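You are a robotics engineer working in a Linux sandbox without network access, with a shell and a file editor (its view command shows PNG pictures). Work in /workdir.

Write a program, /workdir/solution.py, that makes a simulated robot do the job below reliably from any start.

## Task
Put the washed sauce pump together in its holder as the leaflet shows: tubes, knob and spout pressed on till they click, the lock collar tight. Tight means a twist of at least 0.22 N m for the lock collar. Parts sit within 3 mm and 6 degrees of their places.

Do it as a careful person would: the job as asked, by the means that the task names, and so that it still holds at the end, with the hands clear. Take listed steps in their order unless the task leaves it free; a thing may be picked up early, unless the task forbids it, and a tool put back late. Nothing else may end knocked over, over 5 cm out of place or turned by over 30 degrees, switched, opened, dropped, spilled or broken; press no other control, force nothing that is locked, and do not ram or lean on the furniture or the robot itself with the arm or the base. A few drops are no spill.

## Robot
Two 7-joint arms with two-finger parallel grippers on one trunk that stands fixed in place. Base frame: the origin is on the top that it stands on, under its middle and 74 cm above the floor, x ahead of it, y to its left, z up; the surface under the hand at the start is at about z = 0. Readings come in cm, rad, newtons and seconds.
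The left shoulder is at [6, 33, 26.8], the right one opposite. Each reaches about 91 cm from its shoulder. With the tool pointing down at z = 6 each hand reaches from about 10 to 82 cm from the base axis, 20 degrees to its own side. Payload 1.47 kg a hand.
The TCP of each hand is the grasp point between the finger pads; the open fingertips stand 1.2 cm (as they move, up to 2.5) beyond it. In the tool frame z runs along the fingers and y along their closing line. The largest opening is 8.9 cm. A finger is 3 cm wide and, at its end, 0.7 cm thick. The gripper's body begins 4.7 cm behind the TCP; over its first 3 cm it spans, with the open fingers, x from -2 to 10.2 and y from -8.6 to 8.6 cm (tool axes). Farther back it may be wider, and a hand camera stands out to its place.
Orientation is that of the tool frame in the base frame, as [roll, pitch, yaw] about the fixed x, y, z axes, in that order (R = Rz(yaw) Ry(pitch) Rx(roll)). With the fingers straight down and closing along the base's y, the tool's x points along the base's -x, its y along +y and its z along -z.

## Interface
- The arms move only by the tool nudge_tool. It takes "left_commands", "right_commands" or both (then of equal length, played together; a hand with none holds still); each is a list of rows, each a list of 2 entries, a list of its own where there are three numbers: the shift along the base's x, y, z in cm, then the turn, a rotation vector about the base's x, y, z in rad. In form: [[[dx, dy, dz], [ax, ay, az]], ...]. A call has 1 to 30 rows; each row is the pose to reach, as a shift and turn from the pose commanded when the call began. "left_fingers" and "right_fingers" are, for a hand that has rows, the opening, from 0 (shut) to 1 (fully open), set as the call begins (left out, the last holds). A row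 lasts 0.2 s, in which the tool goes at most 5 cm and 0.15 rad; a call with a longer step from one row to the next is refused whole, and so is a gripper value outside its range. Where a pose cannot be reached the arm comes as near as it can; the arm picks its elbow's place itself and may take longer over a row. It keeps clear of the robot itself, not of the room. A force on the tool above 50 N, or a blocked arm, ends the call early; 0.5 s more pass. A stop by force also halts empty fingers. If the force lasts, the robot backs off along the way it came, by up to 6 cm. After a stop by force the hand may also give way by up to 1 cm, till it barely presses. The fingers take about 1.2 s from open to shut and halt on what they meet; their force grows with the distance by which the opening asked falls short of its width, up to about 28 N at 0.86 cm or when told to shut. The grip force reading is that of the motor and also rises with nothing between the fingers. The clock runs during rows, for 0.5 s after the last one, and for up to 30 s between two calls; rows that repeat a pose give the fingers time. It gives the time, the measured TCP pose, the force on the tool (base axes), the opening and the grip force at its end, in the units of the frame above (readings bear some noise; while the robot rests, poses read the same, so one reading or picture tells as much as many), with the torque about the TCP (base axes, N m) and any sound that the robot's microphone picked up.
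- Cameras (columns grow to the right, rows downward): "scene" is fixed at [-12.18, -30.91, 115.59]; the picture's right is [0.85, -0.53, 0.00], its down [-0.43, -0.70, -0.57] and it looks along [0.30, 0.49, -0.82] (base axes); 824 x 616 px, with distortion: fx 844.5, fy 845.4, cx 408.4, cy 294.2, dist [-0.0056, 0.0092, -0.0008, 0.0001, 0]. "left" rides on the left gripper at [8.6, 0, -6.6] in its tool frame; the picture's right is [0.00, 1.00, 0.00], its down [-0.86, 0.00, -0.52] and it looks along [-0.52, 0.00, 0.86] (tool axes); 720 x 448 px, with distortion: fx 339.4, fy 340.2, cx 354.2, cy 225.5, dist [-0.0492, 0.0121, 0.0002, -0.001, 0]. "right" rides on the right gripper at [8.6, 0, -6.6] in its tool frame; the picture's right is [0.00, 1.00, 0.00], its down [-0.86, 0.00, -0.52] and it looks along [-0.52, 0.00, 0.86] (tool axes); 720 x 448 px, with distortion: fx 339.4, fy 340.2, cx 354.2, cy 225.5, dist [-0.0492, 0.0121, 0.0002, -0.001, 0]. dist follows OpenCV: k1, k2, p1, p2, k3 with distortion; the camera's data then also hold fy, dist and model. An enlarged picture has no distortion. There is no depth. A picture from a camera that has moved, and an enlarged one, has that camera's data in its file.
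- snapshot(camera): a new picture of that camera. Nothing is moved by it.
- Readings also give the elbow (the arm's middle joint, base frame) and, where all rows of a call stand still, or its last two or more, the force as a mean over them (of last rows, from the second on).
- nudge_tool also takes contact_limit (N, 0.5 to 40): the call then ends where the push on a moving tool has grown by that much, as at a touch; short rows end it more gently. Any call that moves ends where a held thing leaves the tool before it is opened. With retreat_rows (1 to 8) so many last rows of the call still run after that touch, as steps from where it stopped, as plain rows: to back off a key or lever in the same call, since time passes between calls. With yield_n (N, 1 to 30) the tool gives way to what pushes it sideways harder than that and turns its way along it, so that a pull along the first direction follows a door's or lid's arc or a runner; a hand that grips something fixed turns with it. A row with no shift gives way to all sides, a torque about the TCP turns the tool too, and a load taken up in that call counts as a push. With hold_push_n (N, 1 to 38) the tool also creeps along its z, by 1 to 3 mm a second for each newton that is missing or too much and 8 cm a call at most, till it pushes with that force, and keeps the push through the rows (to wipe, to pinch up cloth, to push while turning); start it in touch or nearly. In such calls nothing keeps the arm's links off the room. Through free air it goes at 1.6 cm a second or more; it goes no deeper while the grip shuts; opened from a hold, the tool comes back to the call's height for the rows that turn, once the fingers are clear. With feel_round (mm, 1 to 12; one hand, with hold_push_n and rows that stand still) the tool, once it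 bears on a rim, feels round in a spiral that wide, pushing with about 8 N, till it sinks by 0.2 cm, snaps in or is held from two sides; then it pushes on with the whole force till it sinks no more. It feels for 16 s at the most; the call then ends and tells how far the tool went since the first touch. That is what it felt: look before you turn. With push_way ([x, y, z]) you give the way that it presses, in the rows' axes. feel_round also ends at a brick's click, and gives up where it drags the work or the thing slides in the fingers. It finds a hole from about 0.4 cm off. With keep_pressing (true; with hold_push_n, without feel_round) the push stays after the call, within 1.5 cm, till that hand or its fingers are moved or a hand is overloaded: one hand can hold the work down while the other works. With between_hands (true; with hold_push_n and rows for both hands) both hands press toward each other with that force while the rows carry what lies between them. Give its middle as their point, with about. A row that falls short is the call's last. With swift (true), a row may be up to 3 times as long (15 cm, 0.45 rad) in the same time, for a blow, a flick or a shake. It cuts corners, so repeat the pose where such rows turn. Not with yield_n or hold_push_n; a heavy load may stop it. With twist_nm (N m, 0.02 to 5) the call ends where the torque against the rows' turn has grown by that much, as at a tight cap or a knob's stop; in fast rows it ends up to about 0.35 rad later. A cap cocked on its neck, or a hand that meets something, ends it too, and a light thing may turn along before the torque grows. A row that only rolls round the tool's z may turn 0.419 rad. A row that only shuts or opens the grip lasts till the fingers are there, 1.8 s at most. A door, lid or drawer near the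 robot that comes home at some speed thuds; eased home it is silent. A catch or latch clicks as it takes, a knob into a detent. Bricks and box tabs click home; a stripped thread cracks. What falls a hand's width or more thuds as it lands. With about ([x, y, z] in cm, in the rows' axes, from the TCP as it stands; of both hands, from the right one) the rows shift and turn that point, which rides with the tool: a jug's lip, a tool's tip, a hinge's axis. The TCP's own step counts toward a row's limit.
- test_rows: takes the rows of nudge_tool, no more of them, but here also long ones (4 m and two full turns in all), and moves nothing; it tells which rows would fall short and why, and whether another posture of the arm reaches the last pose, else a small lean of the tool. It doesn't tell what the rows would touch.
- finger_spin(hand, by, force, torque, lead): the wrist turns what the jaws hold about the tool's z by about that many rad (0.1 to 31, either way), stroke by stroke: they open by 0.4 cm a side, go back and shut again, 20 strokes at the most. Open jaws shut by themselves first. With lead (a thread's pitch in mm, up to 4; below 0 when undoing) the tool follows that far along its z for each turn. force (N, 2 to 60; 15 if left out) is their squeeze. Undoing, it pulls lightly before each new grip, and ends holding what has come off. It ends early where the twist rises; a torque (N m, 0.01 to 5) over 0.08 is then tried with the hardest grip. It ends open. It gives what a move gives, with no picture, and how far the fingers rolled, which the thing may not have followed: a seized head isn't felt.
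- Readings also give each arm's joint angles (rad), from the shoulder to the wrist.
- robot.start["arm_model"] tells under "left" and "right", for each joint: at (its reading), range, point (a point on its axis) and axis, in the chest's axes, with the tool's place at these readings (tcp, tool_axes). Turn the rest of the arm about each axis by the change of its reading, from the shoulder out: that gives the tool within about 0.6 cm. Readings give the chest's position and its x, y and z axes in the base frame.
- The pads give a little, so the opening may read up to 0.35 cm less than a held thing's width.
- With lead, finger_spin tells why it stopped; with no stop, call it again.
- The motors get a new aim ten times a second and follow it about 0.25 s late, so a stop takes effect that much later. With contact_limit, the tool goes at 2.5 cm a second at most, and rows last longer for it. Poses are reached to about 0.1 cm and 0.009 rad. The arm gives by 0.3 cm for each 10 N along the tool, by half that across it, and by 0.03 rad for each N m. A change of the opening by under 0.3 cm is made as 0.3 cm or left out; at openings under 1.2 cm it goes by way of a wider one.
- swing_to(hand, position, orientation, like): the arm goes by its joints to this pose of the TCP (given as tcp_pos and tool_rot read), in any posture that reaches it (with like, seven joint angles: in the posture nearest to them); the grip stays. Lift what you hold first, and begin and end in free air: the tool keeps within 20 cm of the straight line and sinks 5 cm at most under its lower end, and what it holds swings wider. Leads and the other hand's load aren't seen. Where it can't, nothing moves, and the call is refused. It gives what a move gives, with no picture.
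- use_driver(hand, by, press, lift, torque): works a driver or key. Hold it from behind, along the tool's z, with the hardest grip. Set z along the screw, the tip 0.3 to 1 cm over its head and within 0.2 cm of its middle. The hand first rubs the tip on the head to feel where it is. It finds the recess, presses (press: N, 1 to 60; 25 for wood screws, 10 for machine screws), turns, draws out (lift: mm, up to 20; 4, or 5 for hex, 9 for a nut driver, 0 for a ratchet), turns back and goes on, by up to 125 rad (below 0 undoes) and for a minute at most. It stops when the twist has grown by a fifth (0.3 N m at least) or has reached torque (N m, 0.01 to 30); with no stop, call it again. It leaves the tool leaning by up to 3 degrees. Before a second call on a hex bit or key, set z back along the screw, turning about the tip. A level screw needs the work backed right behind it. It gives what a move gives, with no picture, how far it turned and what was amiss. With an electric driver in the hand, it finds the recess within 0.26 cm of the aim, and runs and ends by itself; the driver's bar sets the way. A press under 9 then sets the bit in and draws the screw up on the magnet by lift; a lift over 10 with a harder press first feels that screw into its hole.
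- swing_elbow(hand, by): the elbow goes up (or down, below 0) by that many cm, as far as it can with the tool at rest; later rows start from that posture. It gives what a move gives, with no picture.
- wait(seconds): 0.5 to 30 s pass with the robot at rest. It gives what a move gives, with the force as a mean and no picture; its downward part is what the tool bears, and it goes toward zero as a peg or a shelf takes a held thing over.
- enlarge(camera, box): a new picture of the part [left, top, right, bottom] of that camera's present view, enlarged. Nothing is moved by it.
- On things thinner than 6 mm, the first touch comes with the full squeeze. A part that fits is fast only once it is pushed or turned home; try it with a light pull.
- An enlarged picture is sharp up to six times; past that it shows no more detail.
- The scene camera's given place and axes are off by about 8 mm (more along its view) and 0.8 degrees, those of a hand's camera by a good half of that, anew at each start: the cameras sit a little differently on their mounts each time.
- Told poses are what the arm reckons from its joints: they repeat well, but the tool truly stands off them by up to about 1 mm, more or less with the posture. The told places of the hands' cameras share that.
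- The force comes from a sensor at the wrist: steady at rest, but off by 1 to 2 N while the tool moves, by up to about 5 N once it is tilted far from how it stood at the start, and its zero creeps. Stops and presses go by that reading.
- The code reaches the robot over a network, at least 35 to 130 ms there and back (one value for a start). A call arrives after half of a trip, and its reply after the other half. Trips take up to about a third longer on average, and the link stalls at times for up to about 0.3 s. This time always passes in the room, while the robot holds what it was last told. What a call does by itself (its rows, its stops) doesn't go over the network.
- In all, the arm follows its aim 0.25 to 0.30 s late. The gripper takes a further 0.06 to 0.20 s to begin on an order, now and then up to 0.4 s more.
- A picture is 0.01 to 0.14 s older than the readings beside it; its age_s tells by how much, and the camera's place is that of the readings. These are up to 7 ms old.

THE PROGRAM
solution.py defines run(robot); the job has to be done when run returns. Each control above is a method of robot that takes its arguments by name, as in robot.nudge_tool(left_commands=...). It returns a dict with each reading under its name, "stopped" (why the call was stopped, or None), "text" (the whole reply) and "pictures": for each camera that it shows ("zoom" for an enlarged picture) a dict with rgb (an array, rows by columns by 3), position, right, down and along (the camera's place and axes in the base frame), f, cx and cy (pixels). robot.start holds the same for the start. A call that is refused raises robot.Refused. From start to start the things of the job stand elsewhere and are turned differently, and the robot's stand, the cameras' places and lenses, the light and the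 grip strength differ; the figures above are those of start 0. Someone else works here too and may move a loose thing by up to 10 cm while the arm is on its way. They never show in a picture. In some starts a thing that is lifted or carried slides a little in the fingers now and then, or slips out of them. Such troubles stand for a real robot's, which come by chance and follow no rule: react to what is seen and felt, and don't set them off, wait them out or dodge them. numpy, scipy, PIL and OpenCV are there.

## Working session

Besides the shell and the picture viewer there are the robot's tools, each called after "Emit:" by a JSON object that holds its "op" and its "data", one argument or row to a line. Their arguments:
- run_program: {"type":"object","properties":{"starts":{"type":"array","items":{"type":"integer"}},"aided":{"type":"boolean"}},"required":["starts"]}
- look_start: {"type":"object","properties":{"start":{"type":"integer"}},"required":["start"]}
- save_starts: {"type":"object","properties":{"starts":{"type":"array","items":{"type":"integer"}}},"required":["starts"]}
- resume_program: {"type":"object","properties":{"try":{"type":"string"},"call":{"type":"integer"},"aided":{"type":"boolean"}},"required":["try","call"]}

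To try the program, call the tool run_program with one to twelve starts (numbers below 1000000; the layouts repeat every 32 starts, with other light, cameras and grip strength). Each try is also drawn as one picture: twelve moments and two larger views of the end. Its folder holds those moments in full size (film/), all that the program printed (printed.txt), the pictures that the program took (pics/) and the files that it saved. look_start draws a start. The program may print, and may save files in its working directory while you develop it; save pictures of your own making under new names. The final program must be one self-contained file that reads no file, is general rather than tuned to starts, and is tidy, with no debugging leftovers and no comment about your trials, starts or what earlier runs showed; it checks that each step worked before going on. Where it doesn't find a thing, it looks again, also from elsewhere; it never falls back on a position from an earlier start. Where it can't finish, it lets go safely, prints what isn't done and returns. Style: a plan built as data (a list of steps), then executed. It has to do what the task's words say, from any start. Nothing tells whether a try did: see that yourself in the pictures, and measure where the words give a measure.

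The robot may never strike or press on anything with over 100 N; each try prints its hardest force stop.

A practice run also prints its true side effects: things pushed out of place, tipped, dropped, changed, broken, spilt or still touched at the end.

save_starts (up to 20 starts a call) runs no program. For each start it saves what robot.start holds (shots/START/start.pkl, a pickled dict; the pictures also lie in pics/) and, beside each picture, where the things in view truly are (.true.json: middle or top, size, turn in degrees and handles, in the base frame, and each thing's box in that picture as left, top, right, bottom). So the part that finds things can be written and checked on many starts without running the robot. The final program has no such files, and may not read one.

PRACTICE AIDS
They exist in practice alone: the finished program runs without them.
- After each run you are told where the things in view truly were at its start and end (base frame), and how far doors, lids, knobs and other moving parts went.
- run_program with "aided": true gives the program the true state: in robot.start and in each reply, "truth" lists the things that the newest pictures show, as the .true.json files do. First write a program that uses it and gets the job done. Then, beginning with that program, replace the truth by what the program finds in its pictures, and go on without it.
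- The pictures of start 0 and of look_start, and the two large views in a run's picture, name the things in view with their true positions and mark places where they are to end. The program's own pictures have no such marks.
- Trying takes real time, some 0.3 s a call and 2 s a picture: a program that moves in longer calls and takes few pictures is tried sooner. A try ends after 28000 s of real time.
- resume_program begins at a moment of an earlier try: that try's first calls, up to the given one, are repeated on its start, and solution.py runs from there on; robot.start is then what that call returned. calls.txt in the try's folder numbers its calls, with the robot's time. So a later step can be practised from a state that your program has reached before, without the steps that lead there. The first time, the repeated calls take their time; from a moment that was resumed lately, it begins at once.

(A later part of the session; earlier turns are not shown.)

```bash
cd /workdir && sed -n 1,80p solution.py && cat src/h_plan.py
```

```text
"""Puts the sauce pump together in its holder.

The job is the list PLAN at the end of the file.  Things are found by fitting their known
shapes to the hand cameras' pictures, grasps and ways are checked against a height map of
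what was found, and every step is checked before the next one begins.
Lengths are in cm, angles in rad, forces in N; poses are 4 x 4 matrices in the base frame.
"""
import functools
import itertools
from collections import Counter
from dataclasses import dataclass

import cv2
import numpy as np
from scipy.spatial import ConvexHull
from scipy.spatial.transform import Rotation

cv2.setNumThreads(1)
UP = np.array([0.0, 0.0, 1.0])
RANDOM = np.random.default_rng(0)
ROUND = np.radians(np.arange(0, 360, 15))


class Trouble(Exception):
    """A try at something did not work."""


# ---------------------------------------------------------------- poses

def unit(v):
    v = np.asarray(v)
    return v / (np.sqrt(np.einsum("...k,...k", v, v))[..., None] + 1e-9)


def rotation(vector):
    return Rotation.from_rotvec(np.reshape(vector, (-1, 3))).as_matrix().reshape(np.shape(vector) + (3,))


def turn_between(A, B):
    """The rotation vector that takes the orientation of A to that of B."""
    return Rotation.from_matrix(B[..., :3, :3] @ np.swapaxes(A[..., :3, :3], -1, -2)).as_rotvec()


def pose(position=(0, 0, 0), axes=np.eye(3)):
    position, axes = np.asarray(position, float), np.asarray(axes, float)
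    T = np.zeros(np.broadcast_shapes(position.shape[:-1], axes.shape[:-2]) + (4, 4))
    T[..., :3, :3], T[..., :3, 3], T[..., 3, 3] = axes, position, 1
    return T


def inverse(T):
    return np.linalg.inv(T)


def apply(T, points):
    """Points (m, 3) under one pose or under a stack of poses."""
    return points @ np.swapaxes(T[..., :3, :3], -1, -2) + T[..., None, :3, 3]


def local(T, points):
    """Points in the frame of a pose."""
    return (points - T[:3, 3]) @ T[:3, :3]


def shifted(T, shift):
    return pose(T[..., :3, 3] + shift, T[..., :3, :3])


def turned(T, vector, about):
    """The pose turned by a rotation vector about a point."""
    R = rotation(vector)
    return pose(about + (R @ (T[..., :3, 3] - about)[..., None])[..., 0], R @ T[..., :3, :3])


def spin(angle):
    return rotation(np.multiply.outer(angle, UP))


def downward(yaw):
    """Tool axes with the fingers straight down and the camera toward the azimuth yaw."""


# ---------------------------------------------------------------- the job

PLAN = [
    Step("the table", "survey"),
    Step("the foot", "clear_foot"),
    Step("ball 1", "drop_in", onto=(("foot", 1.45),), home=1.5),
    Step("ball 2", "drop_in", onto=(("foot", 1.45),), home=1.5),
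    *(Step(name, "lay_ready") for name in ("cover", "barrel", "plunger", "spring", "tube", "collar", "ring 1", "ring 2",
                                           "knob", "spout")),
    Step("barrel", "press_on", onto=(("foot", 1.5),), home=1.2, peek=(-1.5, 0, 0)),
    Step("tube", "press_on", onto=(("foot", 1.5),), home=1.2, peek=(0, 3, 0)),
    Step("spring", "drop_in", onto=(("barrel", 8.4),), home=5.5, firm=2.0),
    Step("plunger", "slide_on", onto=(("barrel", 3.9),), home=2.0, firm=5.0, rests_on="spring"),
    Step("cover", "bridge", onto=(("tube", 4.1), ("barrel", 2.0)), home=1.0, peek=(-5, 0, -3)),
    Step("collar", "screw_on", onto=(("plunger", 5.9), ("barrel", 1.1)), home=0.95, peek=(-1, 0, -1)),
    Step("ring 1", "slide_on", onto=(("plunger", 5.6),), home=2.0),
    Step("ring 2", "slide_on", onto=(("plunger", 4.4),), home=2.0),
    Step("knob", "press_on", onto=(("plunger", 1.15),), home=0.7),
    Step("spout", "press_on", onto=(("tube", 1.35),), home=0.8, peek=(0, 3.5, 0)),
    Step("spout", "swivel"),
]


def run(robot):
    builder, troubles = Builder(robot), Counter()
    while (left := [step for step in PLAN if not builder.has_done(step)]) and troubles[left[0]] < TRIES:
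        troubles[left[0]] += not builder.carry_out(left[0])
    builder.withdraw()
    print("not done: " + ", ".join(map(str, left)) if left else "the pump is put together")
```

Emit:
{"op": "run_program", "data": {
  "starts": [259,260,261,262,263,264,265,266,267,268],
  "aided": false
}}

```text
start 259: the program ran to its end; ended at 934 s after 608 calls; force stops 0; side effects: none; picture: runs/055_start259/film.png
truly, at the start (base frame, cm): valve ball middle [54.9, 57.9, 0.7], turned -142.0 degrees; valve ball middle [30.6, 57.4, 1.5], turned -40.0 degrees; return spring middle [29.4, 18.8, 2.3], turned 61.0 degrees; plunger middle [15.8, 58.7, 5.0], turned 77.0 degrees; pump cover middle [40.2, 35.4, 1.6], turned 125.0 degrees; portion ring middle [15.9, 10.0, 0.6], turned -88.0 degrees; pump barrel middle [42.4, 59.4, 2.5], turned 41.0 degrees; outlet tube middle [44.5, 47.5, 6.8], turned -90.0 degrees; lock collar middle [20.2, 34.2, 0.9], turned -137.0 degrees; red knob middle [34.0, 10.6, 1.5], turned 125.0 degrees; swivel spout middle [25.3, 11.7, 1.6], turned 15.0 degrees; brass rinse nozzle middle [40.0, -11.5, 1.8], turned -90.0 degrees; grey wash jet middle [35.0, -11.5, 1.8], turned -90.0 degrees; grey wash jet middle [45.0, -11.5, 1.8], turned -90.0 degrees; brass rinse nozzle middle [30.0, -11.5, 1.8], turned -90.0 degrees; grey wash jet middle [40.0, -16.5, 1.8], turned -90.0 degrees
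truly, at the end (base frame, cm): plunger middle [30.1, 33.4, 13.6], turned 61.0 degrees; pump cover middle [30.0, 31.4, 10.9], turned -92.0 degrees; portion ring middle [30.1, 33.4, 14.8], turned -149.0 degrees; portion ring middle [30.1, 33.4, 13.6], turned 34.0 degrees; pump barrel middle [30.0, 33.5, 7.6], turned 173.0 degrees; outlet tube middle [30.0, 28.4, 8.6], turned 14.0 degrees; lock collar middle [30.1, 33.5, 12.2], turned 106.0 degrees; red knob middle [30.1, 33.4, 18.9], turned 111.0 degrees; swivel spout middle [30.0, 25.7, 14.8], turned -90.0 degrees; valve foot middle [30.0, 31.4, 2.3], turned -91.0 degrees; sauce pump leaflet middle [60.7, 31.0, 13.3], turned -89.0 degrees
screw on (collar): tight at a twist of 0.40 N m
the pump is put together

start 260: the program ran to its end; ended at 977 s after 600 calls; force stops 0; side effects: none; picture: runs/055_start260/film.png
truly, at the start (base frame, cm): valve ball middle [32.7, 57.0, 1.5], turned 154.0 degrees; valve ball middle [20.2, 15.6, 0.7], turned 179.0 degrees; return spring middle [16.8, 56.0, 2.3], turned -2.0 degrees; plunger middle [37.0, 56.0, 5.8], turned 14.0 degrees; pump cover middle [42.0, 33.4, 1.5], turned 132.0 degrees; portion ring middle [43.8, 45.7, 0.6], turned 12.0 degrees; portion ring middle [20.5, 37.3, 0.6], turned 112.0 degrees; pump barrel middle [22.1, 67.7, 2.1], turned 21.0 degrees; outlet tube middle [44.5, 52.5, 6.8], turned -90.0 degrees; lock collar middle [43.4, 13.6, 0.9], turned 63.0 degrees; red knob middle [14.5, 40.4, 1.5], turned 77.0 degrees; grey wash jet middle [45.0, -6.5, 1.8], turned -90.0 degrees; brass rinse nozzle middle [40.0, -6.5, 1.8], turned -90.0 degrees; brass rinse nozzle middle [45.0, -11.5, 1.8], turned -90.0 degrees;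 grey wash jet middle [35.0, -6.5, 1.8], turned -90.0 degrees; grey wash jet middle [40.0, -11.5, 1.8], turned -90.0 degrees
truly, at the end (base frame, cm): plunger middle [30.1, 38.5, 13.6], turned -167.0 degrees; pump cover middle [30.0, 36.5, 10.9], turned -91.0 degrees; portion ring middle [30.0, 38.5, 14.8], turned -153.0 degrees; portion ring middle [30.0, 38.5, 13.6], turned -129.0 degrees; pump barrel middle [30.0, 38.5, 7.6], turned -176.0 degrees; outlet tube middle [30.0, 33.5, 8.6], turned -121.0 degrees; lock collar middle [30.0, 38.5, 12.2], turned -123.0 degrees; red knob middle [30.1, 38.5, 18.9], turned 151.0 degrees; swivel spout middle [30.0, 30.7, 14.8], turned -91.0 degrees; valve foot middle [30.0, 36.5, 2.3], turned -90.0 degrees; sauce pump leaflet middle [60.1, 36.3, 13.3], turned -90.0 degrees
screw on (collar): tight at a twist of 0.34 N m
the pump is put together

start 261: the program ran to its end; ended at 913 s after 590 calls; force stops 0; side effects: none; picture: runs/055_start261/film.png
truly, at the start (base frame, cm): valve ball middle [57.5, 28.6, 0.7], turned 130.0 degrees; valve ball middle [11.5, -4.2, 0.7], turned -114.0 degrees; return spring middle [36.7, 10.1, 1.2], turned -177.0 degrees; plunger middle [32.2, 19.1, 5.8], turned -123.0 degrees; pump cover middle [46.4, 6.3, 1.6], turned -104.0 degrees; portion ring middle [13.3, -27.3, 0.6], turned -15.0 degrees; portion ring middle [45.8, -11.6, 0.6], turned 9.0 degrees; pump barrel middle [16.1, 22.9, 2.1], turned -153.0 degrees; outlet tube middle [44.5, 17.5, 6.8], turned -90.0 degrees; lock collar middle [14.0, -9.9, 0.9], turned -128.0 degrees; red knob middle [25.6, -13.5, 1.5], turned -171.0 degrees; swivel spout middle [36.4, -18.8, 1.6], turned -124.0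 degrees; sauce pump leaflet middle [61.4, 1.5, 13.3], turned -90.0 degrees; valve foot middle [30.0, 1.5, 2.3], turned -90.0 degrees; grey wash jet middle [45.0, -41.5, 1.8], turned -90.0 degrees; brass rinse nozzle middle [40.0, -41.5, 1.8], turned -90.0 degrees
truly, at the end (base frame, cm): plunger middle [30.1, 3.5, 13.6], turned 41.0 degrees; pump cover middle [30.0, 1.5, 10.9], turned -91.0 degrees; portion ring middle [30.1, 3.5, 14.8], turned 116.0 degrees; portion ring middle [30.1, 3.5, 13.6], turned 44.0 degrees; pump barrel middle [30.0, 3.5, 7.6], turned 133.0 degrees; outlet tube middle [30.0, -1.5, 8.6], turned -167.0 degrees; lock collar middle [30.0, 3.5, 12.2], turned 138.0 degrees; red knob middle [30.1, 3.5, 18.9], turned -171.0 degrees; swivel spout middle [30.0, -4.3, 14.8], turned -90.0 degrees; valve foot middle [30.0, 1.5, 2.3], turned -91.0 degrees; sauce pump leaflet middle [61.4, 1.5, 13.3], turned -90.0 degrees; wide wash arm middle [23.5, -70.5, 1.2], turned -90.0 degrees
screw on (collar): tight at a twist of 0.34 N m
the pump is put together

start 262: the program ran to its end; ended at 899 s after 598 calls; force stops 0; side effects: none; picture: runs/055_start262/film.png
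truly, at the start (base frame, cm): valve ball middle [46.2, 40.3, 0.7], turned 52.0 degrees; valve ball middle [17.7, 41.8, 0.7], turned 119.0 degrees; return spring middle [16.0, 61.0, 2.3], turned 33.0 degrees; plunger middle [17.1, 34.8, 5.0], turned 72.0 degrees; pump cover middle [42.1, 22.4, 1.1], turned -148.0 degrees; portion ring middle [26.0, 9.2, 0.6], turned -93.0 degrees; portion ring middle [36.1, 33.9, 0.6], turned 104.0 degrees; pump barrel middle [33.2, 53.7, 2.9], turned -89.0 degrees; outlet tube middle [44.5, 47.5, 6.8], turned -90.0 degrees; lock collar middle [30.8, 16.8, 0.9], turned 64.0 degrees; red knob middle [22.0, 15.6, 1.5], turned 36.0 degrees; swivel spout middle [40.4, 11.0, 1.6], turned 123.0 degrees; grey wash jet middle [45.0, -11.5, 1.8], turned -90.0 degrees; brass rinse nozzle middle [40.0, -11.5, 1.8], turned -90.0 degrees; grey wash jet middle [35.0, -11.5, 1.8], turned -90.0 degrees; sauce pump leaflet middle [61.5, 33.1, 13.3], turned -91.0 degrees
truly, at the end (base frame, cm): plunger middle [30.0, 33.4, 13.6], turned -28.0 degrees; pump cover middle [29.9, 31.4, 10.9], turned -91.0 degrees; portion ring middle [29.9, 33.4, 13.6], turned -137.0 degrees; portion ring middle [30.0, 33.4, 14.8], turned 55.0 degrees; pump barrel middle [30.0, 33.4, 7.6], turned 51.0 degrees; outlet tube middle [30.0, 28.4, 8.6], turned -149.0 degrees; lock collar middle [30.0, 33.4, 12.2], turned 14.0 degrees; red knob middle [30.0, 33.4, 18.9], turned -10.0 degrees; swivel spout middle [30.0, 25.6, 14.8], turned -89.0 degrees; valve foot middle [30.0, 31.4, 2.3], turned -90.0 degrees; sauce pump leaflet middle [61.5, 33.1, 13.3], turned -91.0 degrees
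screw on (collar): tight at a twist of 0.34 N m
the pump is put together

start 263: the program ran to its end; ended at 981 s after 682 calls; force stops 0; side effects: none; picture: runs/055_start263/film.png
truly, at the start (base frame, cm): valve ball middle [24.6, 21.0, 1.5], turned 113.0 degrees; valve ball middle [40.1, 11.4, 0.7], turned 51.0 degrees; return spring middle [46.2, 34.4, 2.3], turned -142.0 degrees; plunger middle [14.2, 8.8, 5.0], turned -80.0 degrees; pump cover middle [41.4, -1.9, 1.5], turned 153.0 degrees; portion ring middle [31.0, -32.8, 0.6], turned 39.0 degrees; portion ring middle [16.0, 1.8, 0.6], turned -78.0 degrees; pump barrel middle [40.3, 26.2, 2.8], turned 101.0 degrees; outlet tube middle [44.5, 17.5, 6.8], turned -90.0 degrees; lock collar middle [25.1, -9.7, 0.9], turned 100.0 degrees; red knob middle [35.2, -13.7, 1.5], turned -34.0 degrees; swivel spout middle [44.1, -22.3, 1.6], turned -88.0 degrees; valve foot middle [30.0, 1.5, 2.3], turned -90.0 degrees; sauce pump leaflet middle [61.4, 1.5, 13.3], turned -90.0 degrees; brass rinse nozzle middle [40.0, -41.5, 1.8], turned -90.0 degrees; grey wash jet middle [35.0, -41.5, 1.8], turned -90.0 degrees
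truly, at the end (base frame, cm): plunger middle [30.1, 3.5, 13.6], turned 24.0 degrees; pump cover middle [30.0, 1.5, 10.9], turned -92.0 degrees; portion ring middle [30.0, 3.5, 14.8], turned -50.0 degrees; portion ring middle [30.0, 3.5, 13.6], turned 57.0 degrees; pump barrel middle [30.0, 3.5, 7.6], turned 7.0 degrees; outlet tube middle [30.0, -1.5, 8.6], turned -46.0 degrees; lock collar middle [30.0, 3.5, 12.2], turned -88.0 degrees; red knob middle [30.1, 3.5, 18.9], turned -34.0 degrees; swivel spout middle [29.9, -4.3, 14.8], turned -91.0 degrees; valve foot middle [30.0, 1.5, 2.3], turned -91.0 degrees; sauce pump leaflet middle [61.4, 1.5, 13.3], turned -90.0 degrees; wide wash arm middle [23.5, -70.5, 1.2], turned -90.0 degrees
drop in (spring): the fingers did not shut on the spring
screw on (collar): tight at a twist of 0.35 N m
the pump is put together

start 264: the program ran to its end; ended at 960 s after 645 calls; force stops 0; side effects: none; picture: runs/055_start264/film.png
truly, at the start (base frame, cm): valve ball middle [22.7, 24.6, 0.7], turned -62.0 degrees; valve ball middle [17.4, 42.8, 0.7], turned 144.0 degrees; return spring middle [51.8, 61.9, 2.3], turned -7.0 degrees; plunger middle [30.7, 47.7, 5.8], turned 117.0 degrees; pump cover middle [36.6, 19.1, 1.4], turned -9.0 degrees; portion ring middle [38.3, 20.7, 0.6], turned -166.0 degrees; portion ring middle [20.0, 31.2, 0.6], turned 18.0 degrees; pump barrel middle [39.0, 55.9, 2.9], turned -78.0 degrees; outlet tube middle [44.5, 47.5, 6.8], turned -90.0 degrees; lock collar middle [18.6, 18.3, 0.9], turned 155.0 degrees; red knob middle [23.6, 2.6, 1.5], turned 108.0 degrees; swivel spout middle [32.0, 2.2, 1.6], turned 3.0 degrees; brass rinse nozzle middle [40.0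, -11.5, 1.8], turned -90.0 degrees; grey wash jet middle [35.0, -11.5, 1.8], turned -90.0 degrees; grey wash jet middle [45.0, -11.5, 1.8], turned -90.0 degrees; brass rinse nozzle middle [30.0, -11.5, 1.8], turned -90.0 degrees
truly, at the end (base frame, cm): plunger middle [30.1, 33.4, 13.6], turned 86.0 degrees; pump cover middle [30.1, 31.4, 10.9], turned -93.0 degrees; portion ring middle [30.1, 33.4, 14.8], turned 179.0 degrees; portion ring middle [30.1, 33.4, 13.6], turned -128.0 degrees; pump barrel middle [30.1, 33.5, 7.6], turned -78.0 degrees; outlet tube middle [30.0, 28.4, 8.6], turned 89.0 degrees; lock collar middle [30.1, 33.5, 12.2], turned -99.0 degrees; red knob middle [30.1, 33.4, 18.9], turned 169.0 degrees; swivel spout middle [30.0, 25.7, 14.8], turned -90.0 degrees; valve foot middle [30.0, 31.4, 2.3], turned -91.0 degrees; sauce pump leaflet middle [58.8, 30.0, 13.3], turned -92.0 degrees
lay ready (ring 1): the fingers did not shut on the ring
screw on (collar): tight at a twist of 0.37 N m
the pump is put together

start 265: the program ran to its end; ended at 1031 s after 634 calls; force stops 0; side effects: none; picture: runs/055_start265/film.png
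truly, at the start (base frame, cm): valve ball middle [45.8, 38.9, 0.7], turned -43.0 degrees; valve ball middle [18.5, 28.5, 0.7], turned -21.0 degrees; plunger middle [38.4, 38.2, 5.0], turned -173.0 degrees; pump cover middle [40.9, 27.2, 1.6], turned -43.0 degrees; portion ring middle [38.8, 17.2, 0.6], turned 35.0 degrees; portion ring middle [23.5, 25.6, 0.6], turned 155.0 degrees; pump barrel middle [22.0, 35.3, 2.0], turned -131.0 degrees; outlet tube middle [44.5, 47.5, 6.8], turned -90.0 degrees; lock collar middle [10.2, 14.1, 0.9], turned 101.0 degrees; red knob middle [27.6, 12.5, 1.5], turned 30.0 degrees; swivel spout middle [32.6, 3.2, 1.6], turned -57.0 degrees; grey wash jet middle [45.0, -11.5, 1.8], turned -90.0 degrees; brass rinse nozzle middle [40.0, -11.5, 1.8], turned -90.0 degrees; grey wash jet middle [35.0, -11.5, 1.8], turned -90.0 degrees; sauce pump leaflet middle [61.4, 31.5, 13.3], turned -90.0 degrees; brass rinse nozzle middle [45.0, -16.5, 1.8], turned -90.0 degrees
truly, at the end (base frame, cm): plunger middle [30.1, 33.5, 13.6], turned 6.0 degrees; pump cover middle [30.0, 31.5, 10.9], turned -92.0 degrees; portion ring middle [30.1, 33.5, 13.6], turned -144.0 degrees; portion ring middle [30.1, 33.5, 14.8], turned -164.0 degrees; pump barrel middle [30.0, 33.5, 7.6], turned -144.0 degrees; outlet tube middle [30.0, 28.5, 8.6], turned 89.0 degrees; lock collar middle [30.1, 33.5, 12.2], turned -148.0 degrees; red knob middle [30.1, 33.5, 18.9], turned 135.0 degrees; swivel spout middle [30.0, 25.7, 14.8], turned -90.0 degrees; valve foot middle [30.0, 31.5, 2.3], turned -91.0 degrees; sauce pump leaflet middle [61.4, 31.5, 13.3], turned -90.0 degrees
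lay ready (spring): the spring is not where it was
screw on (collar): tight at a twist of 0.41 N m
the pump is put together

start 266: the program ran to its end; ended at 972 s after 636 calls; force stops 1, the hardest at 50 N; side effects: none; picture: runs/055_start266/film.png
truly, at the start (base frame, cm): valve ball middle [39.7, 22.0, 1.5], turned 139.0 degrees; valve ball middle [43.8, -8.5, 0.7], turned -86.0 degrees; return spring middle [23.9, 20.7, 3.1], turned -35.0 degrees; plunger middle [38.5, -0.5, 5.0], turned 49.0 degrees; pump cover middle [35.3, 11.7, 1.1], turned 11.0 degrees; portion ring middle [43.0, -23.2, 0.6], turned -111.0 degrees; pump barrel middle [21.9, 3.8, 2.1], turned -60.0 degrees; outlet tube middle [44.5, 17.5, 6.8], turned -90.0 degrees; lock collar middle [28.1, -27.5, 0.9], turned 52.0 degrees; red knob middle [25.1, -14.3, 1.5], turned 4.0 degrees; swivel spout middle [33.6, -14.7, 1.6], turned -86.0 degrees; sauce pump leaflet middle [60.6, 2.4, 13.3], turned -89.0 degrees; valve foot middle [30.0, 1.5, 2.3], turned -90.0 degrees; brass rinse nozzle middle [40.0, -41.5, 1.8], turned -90.0 degrees; grey wash jet middle [35.0, -41.5, 1.8], turned -90.0 degrees; grey wash jet middle [45.0, -41.5, 1.8], turned -90.0 degrees
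truly, at the end (base frame, cm): plunger middle [30.1, 3.4, 13.6], turned 18.0 degrees; pump cover middle [30.0, 1.4, 10.9], turned -92.0 degrees; portion ring middle [30.0, 3.4, 14.8], turned 70.0 degrees; portion ring middle [30.1, 3.5, 13.6], turned -27.0 degrees; pump barrel middle [30.0, 3.5, 7.6], turned -109.0 degrees; outlet tube middle [30.0, -1.5, 8.6], turned -150.0 degrees; lock collar middle [30.1, 3.5, 12.2], turned 43.0 degrees; red knob middle [30.1, 3.4, 18.9], turned 4.0 degrees; swivel spout middle [30.0, -4.3, 14.8], turned -90.0 degrees; valve foot middle [30.0, 1.5, 2.3], turned -91.0 degrees; sauce pump leaflet middle [60.6, 2.4, 13.3], turned -89.0 degrees; wide wash arm middle [23.5, -70.5, 1.2], turned -90.0 degrees
drop in (spring): the fingers did not shut on the spring
screw on (collar): tight at a twist of 0.37 N m
the pump is put together

start 267: the program ran to its end; ended at 1105 s after 713 calls; force stops 0; side effects: none; picture: runs/055_start267/film.png
truly, at the start (base frame, cm): valve ball middle [21.5, 4.0, 0.7], turned 90.0 degrees; valve ball middle [40.2, 9.4, 0.7], turned -65.0 degrees; return spring middle [47.6, 33.3, 2.3], turned -134.0 degrees; plunger middle [23.6, -10.8, 5.0], turned -68.0 degrees; pump cover middle [28.0, 28.3, 1.2], turned 54.0 degrees; portion ring middle [38.3, -27.5, 0.6], turned 48.0 degrees; portion ring middle [40.3, -18.1, 0.6], turned 22.0 degrees; pump barrel middle [16.7, 25.1, 2.1], turned 160.0 degrees; outlet tube middle [44.5, 17.5, 6.8], turned -90.0 degrees; lock collar middle [21.6, -27.8, 0.9], turned -24.0 degrees; red knob middle [19.6, 9.1, 1.5], turned -177.0 degrees; swivel spout middle [50.9, -26.3, 1.6], turned -44.0 degrees; sauce pump leaflet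 middle [59.3, 1.1, 13.3], turned -88.0 degrees; valve foot middle [30.0, 1.5, 2.3], turned -90.0 degrees; grey wash jet middle [35.0, -41.5, 1.8], turned -90.0 degrees; brass rinse nozzle middle [40.0, -41.5, 1.8], turned -90.0 degrees
truly, at the end (base frame, cm): plunger middle [30.1, 3.4, 13.6], turned -69.0 degrees; pump cover middle [30.0, 1.5, 10.9], turned -92.0 degrees; portion ring middle [30.0, 3.5, 14.8], turned -42.0 degrees; portion ring middle [30.0, 3.4, 13.6], turned -159.0 degrees; pump barrel middle [30.0, 3.5, 7.6], turned 100.0 degrees; outlet tube middle [30.0, -1.5, 8.6], turned 89.0 degrees; lock collar middle [30.0, 3.5, 12.2], turned 179.0 degrees; red knob middle [30.1, 3.4, 18.9], turned -57.0 degrees; swivel spout middle [30.0, -4.3, 14.8], turned -90.0 degrees; valve foot middle [30.0, 1.5, 2.3], turned -91.0 degrees; sauce pump leaflet middle [59.3, 1.1, 13.3], turned -88.0 degrees; wide wash arm middle [23.5, -70.5, 1.2], turned -90.0 degrees
lay ready (barrel): the barrel left the fingers
screw on (collar): tight at a twist of 0.41 N m
press on (spout): the fingers did not shut on the spout
the pump is put together

start 268: the program ran to its end; ended at 1118 s after 730 calls; force stops 0; side effects: none; picture: runs/055_start268/film.png
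truly, at the start (base frame, cm): valve ball middle [18.7, 14.8, 0.7], turned 75.0 degrees; valve ball middle [20.7, 3.9, 0.7], turned -99.0 degrees; return spring middle [35.0, 20.4, 3.1], turned 32.0 degrees; plunger middle [15.7, 19.2, 1.0], turned -95.0 degrees; pump cover middle [13.2, 8.2, 0.4], turned -90.0 degrees; portion ring middle [41.3, -10.0, 0.6], turned -179.0 degrees; portion ring middle [37.6, -32.8, 0.6], turned 32.0 degrees; pump barrel middle [49.4, 29.4, 2.1], turned -51.0 degrees; outlet tube middle [44.5, 17.5, 6.8], turned -90.0 degrees; lock collar middle [5.0, -13.4, 0.9], turned 145.0 degrees; red knob middle [20.2, -10.1, 1.5], turned 33.0 degrees; swivel spout middle [30.7, -18.2, 1.6], turned -57.0 degrees; sauce pump leaflet middle [60.1, 0.7, 13.3], turned -88.0 degrees; valve foot middle [30.0, 1.5, 2.3], turned -90.0 degrees; brass rinse nozzle middle [40.0, -41.5, 1.8], turned -90.0 degrees; grey wash jet middle [45.0, -41.5, 1.8], turned -90.0 degrees
truly, at the end (base frame, cm): plunger middle [30.1, 3.5, 13.6], turned -50.0 degrees; pump cover middle [30.1, 1.5, 10.9], turned -92.0 degrees; portion ring middle [30.1, 3.6, 13.6], turned 2.0 degrees; portion ring middle [30.1, 3.5, 14.8], turned 105.0 degrees; pump barrel middle [30.0, 3.5, 7.6], turned -49.0 degrees; outlet tube middle [30.0, -1.5, 8.6], turned 89.0 degrees; lock collar middle [30.0, 3.5, 12.2], turned 167.0 degrees; red knob middle [30.1, 3.5, 18.9], turned 34.0 degrees; swivel spout middle [30.0, -4.3, 14.8], turned -90.0 degrees; valve foot middle [30.0, 1.5, 2.3], turned -91.0 degrees; sauce pump leaflet middle [60.1, 0.7, 13.3], turned -88.0 degrees; wide wash arm middle [23.5, -70.5, 1.2], turned -90.0 degrees
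lay ready (cover): the cover is not where it was
screw on (collar): tight at a twist of 0.35 N m
the pump is put together
```

View /workdir/runs/055_start266/film.png

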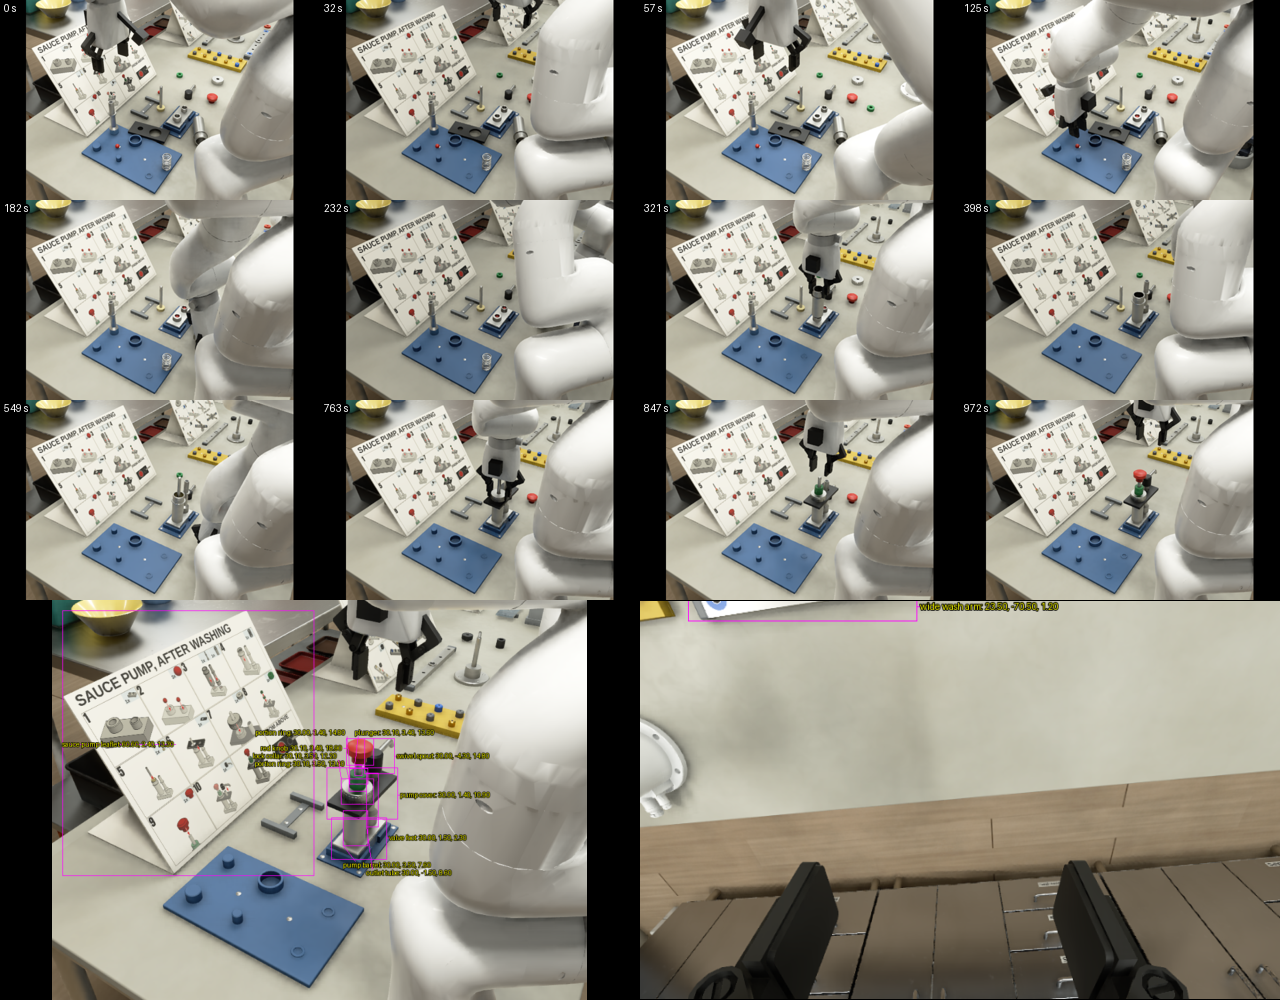

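View /workdir/runs/055_start267/film.png

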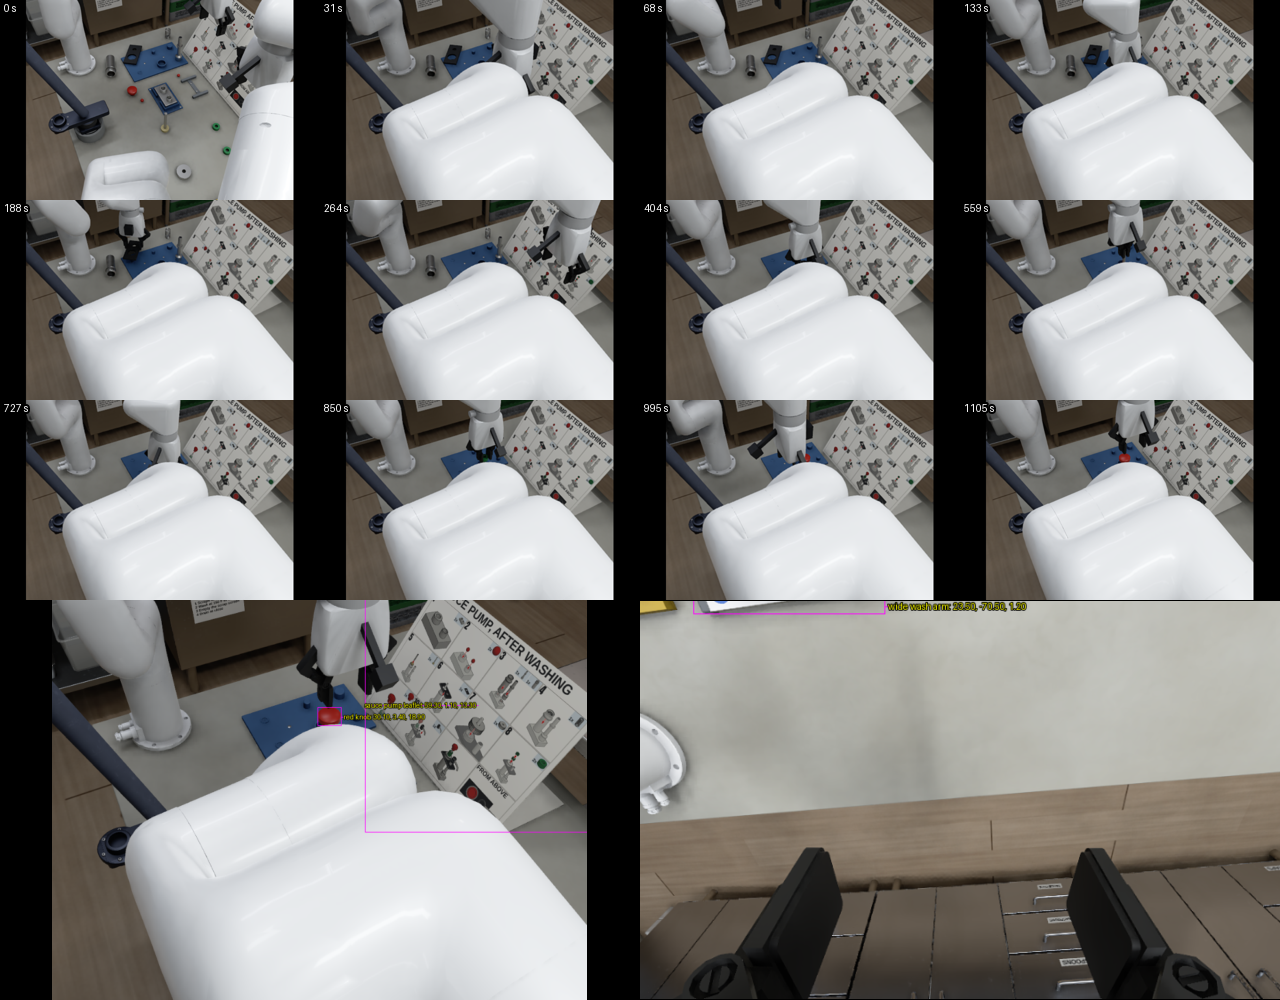

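```bash
cd /workdir && ls runs/055_start266 runs/055_start266/pics | head -30; ls runs/055_start266/pics | wc -l; head -20 runs/055_start266/calls.txt; grep -n -i -E "stop|thud|click|crack" runs/055_start266/calls.txt | head -40
```

```text
runs/055_start266:
calls.txt
film
film.png
pics
printed.txt
solution.py

runs/055_start266/pics:
000_left.json
000_left.png
000_right.json
000_right.png
000_scene.json
000_scene.png
001_scene.json
001_scene.png
002_left.json
002_left.png
003_right.json
003_right.png
015_left.json
015_left.png
019_left.json
019_left.png
024_left.json
024_left.png
029_left.json
029_left.png
033_left.json
184
1 0.1 s snapshot
2 0.2 s snapshot
3 0.3 s snapshot
4 1.8 s test_rows
5 3.2 s nudge_tool
6 6.9 s swing_to
7 7.0 s test_rows
8 8.7 s nudge_tool
9 10.9 s swing_to
10 11.1 s test_rows
11 13.0 s nudge_tool
12 14.1 s wait
13 14.1 s snapshot
14 14.3 s test_rows
15 16.8 s nudge_tool
16 17.9 s wait
17 18.0 s snapshot
18 18.2 s test_rows
19 20.4 s nudge_tool
20 21.5 s wait
```

```bash
cd /workdir && cat runs/055_start266/pics/033_left.json; echo; ls runs/055_start266/pics/*.png | xargs -n1 basename | tr '\n' ' '; echo; cat dev/fin.py | head -50; sed -n 1,60p dev/ends.py
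```

```text
{"position": [32.02, -18.46, 37.51], "right": [0.0041, 1.0, 0.0003], "down": [0.854, -0.0036, 0.5202], "along": [0.5202, -0.0019, -0.854], "f": 339.4, "cx": 354.2, "cy": 225.5, "fy": 340.2, "dist": [-0.0492, 0.0121, 0.0002, -0.001, 0], "model": "radial", "age_s": 0.031}
000_left.png 000_right.png 000_scene.png 001_scene.png 002_left.png 003_right.png 015_left.png 019_left.png 024_left.png 029_left.png 033_left.png 038_left.png 043_left.png 047_left.png 052_left.png 056_left.png 061_left.png 066_left.png 072_zoom.png 078_zoom.png 085_zoom.png 095_zoom.png 100_zoom.png 106_zoom.png 112_zoom.png 122_zoom.png 130_zoom.png 141_zoom.png 147_zoom.png 154_zoom.png 163_zoom.png 170_zoom.png 177_zoom.png 186_zoom.png 192_zoom.png 202_zoom.png 211_zoom.png 218_zoom.png 224_zoom.png 230_zoom.png 235_zoom.png 259_zoom.png 264_zoom.png 269_zoom.png 276_zoom.png 295_zoom.png 300_zoom.png 312_left.png 316_left.png 320_left.png 325_left.png 329_left.png 333_left.png 337_left.png 341_left.png 346_left.png 350_left.png 354_left.png 358_left.png 364_zoom.png 369_zoom.png 374_zoom.png 384_zoom.png 389_zoom.png 394_zoom.png 399_zoom.png 412_zoom.png 417_zoom.png 422_zoom.png 428_zoom.png 434_left.png 447_zoom.png 451_zoom.png 456_zoom.png 462_zoom.png 541_zoom.png 546_zoom.png 551_zoom.png 561_zoom.png 566_zoom.png 572_zoom.png 577_zoom.png 587_zoom.png 592_zoom.png 597_zoom.png 602_zoom.png 638_zoom.png 643_zoom.png 648_zoom.png 653_zoom.png 683_zoom.png 685_zoom.png 
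"""last true poses of the parts at the pump, relative to their places: python dev/fin.py START..."""
import sys; sys.path.insert(0,'/workdir/dev')
from rec import *
for s in sys.argv[1:]:
    last={}; foot=None
    for n,r in enumerate(stream(rdir(s)+'/replies.pkl')):
        T=(r if n==0 else r[1]); T=T.get('truth') if isinstance(T,dict) else None
        for t in T or []:
            if t['name']=='valve foot' and foot is None: foot=np.array([round(t['centre'][0]),round(t['centre'][1]*2)/2,0])
        for t in T or []:
            if foot is not None and np.linalg.norm((t['centre']-foot)[:2])<8 and t['centre'][2]>2:
                k=t['name'].split()[-1]; k+=str(int(t['centre'][2]>14.3)) if k=='ring' else str(int(t['centre'][1]<foot[1])) if k=='ball' else ''
                last[k]=(n,np.array(t['centre'])-foot,t['yaw'],t['tilt'])
    print('#',s,' | '.join(f"{k}@{n} {c[0]:.1f},{c[1]:.1f},{c[2]:.1f} t{t}"+(f' y{y:.0f}' if k in('cover','spout','foot') else '') for k,(n,c,y,t) in last.items() if 'ball' not in k))
"""height of slid-on parts when they are let go"""
import sys,re,collections
out=collections.defaultdict(list)
for d in sys.argv[1:]:
    try: L=open(d+'/log.txt').read().splitlines()
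    except: continue
    z=None; cur=None
    for l in L:
        m=re.match(r'\d+ t\d+ nul.* p (\S+) (\S+) (\S+) r',l)
        if m:
            if cur and 'fingers' in l: out[cur[0]].append((round(cur[1]+z-cur[2],2),cur[1],d[-3:])); cur=None
            z=float(m.group(3))
        m=re.match(r'  LOWER (cover|plunger|ring \d) True height (\S+)',l)
        if m: cur=(m.group(1),float(m.group(2)),z)
for k,v in out.items(): print(k,len(v),sorted(v)[-6:])
```

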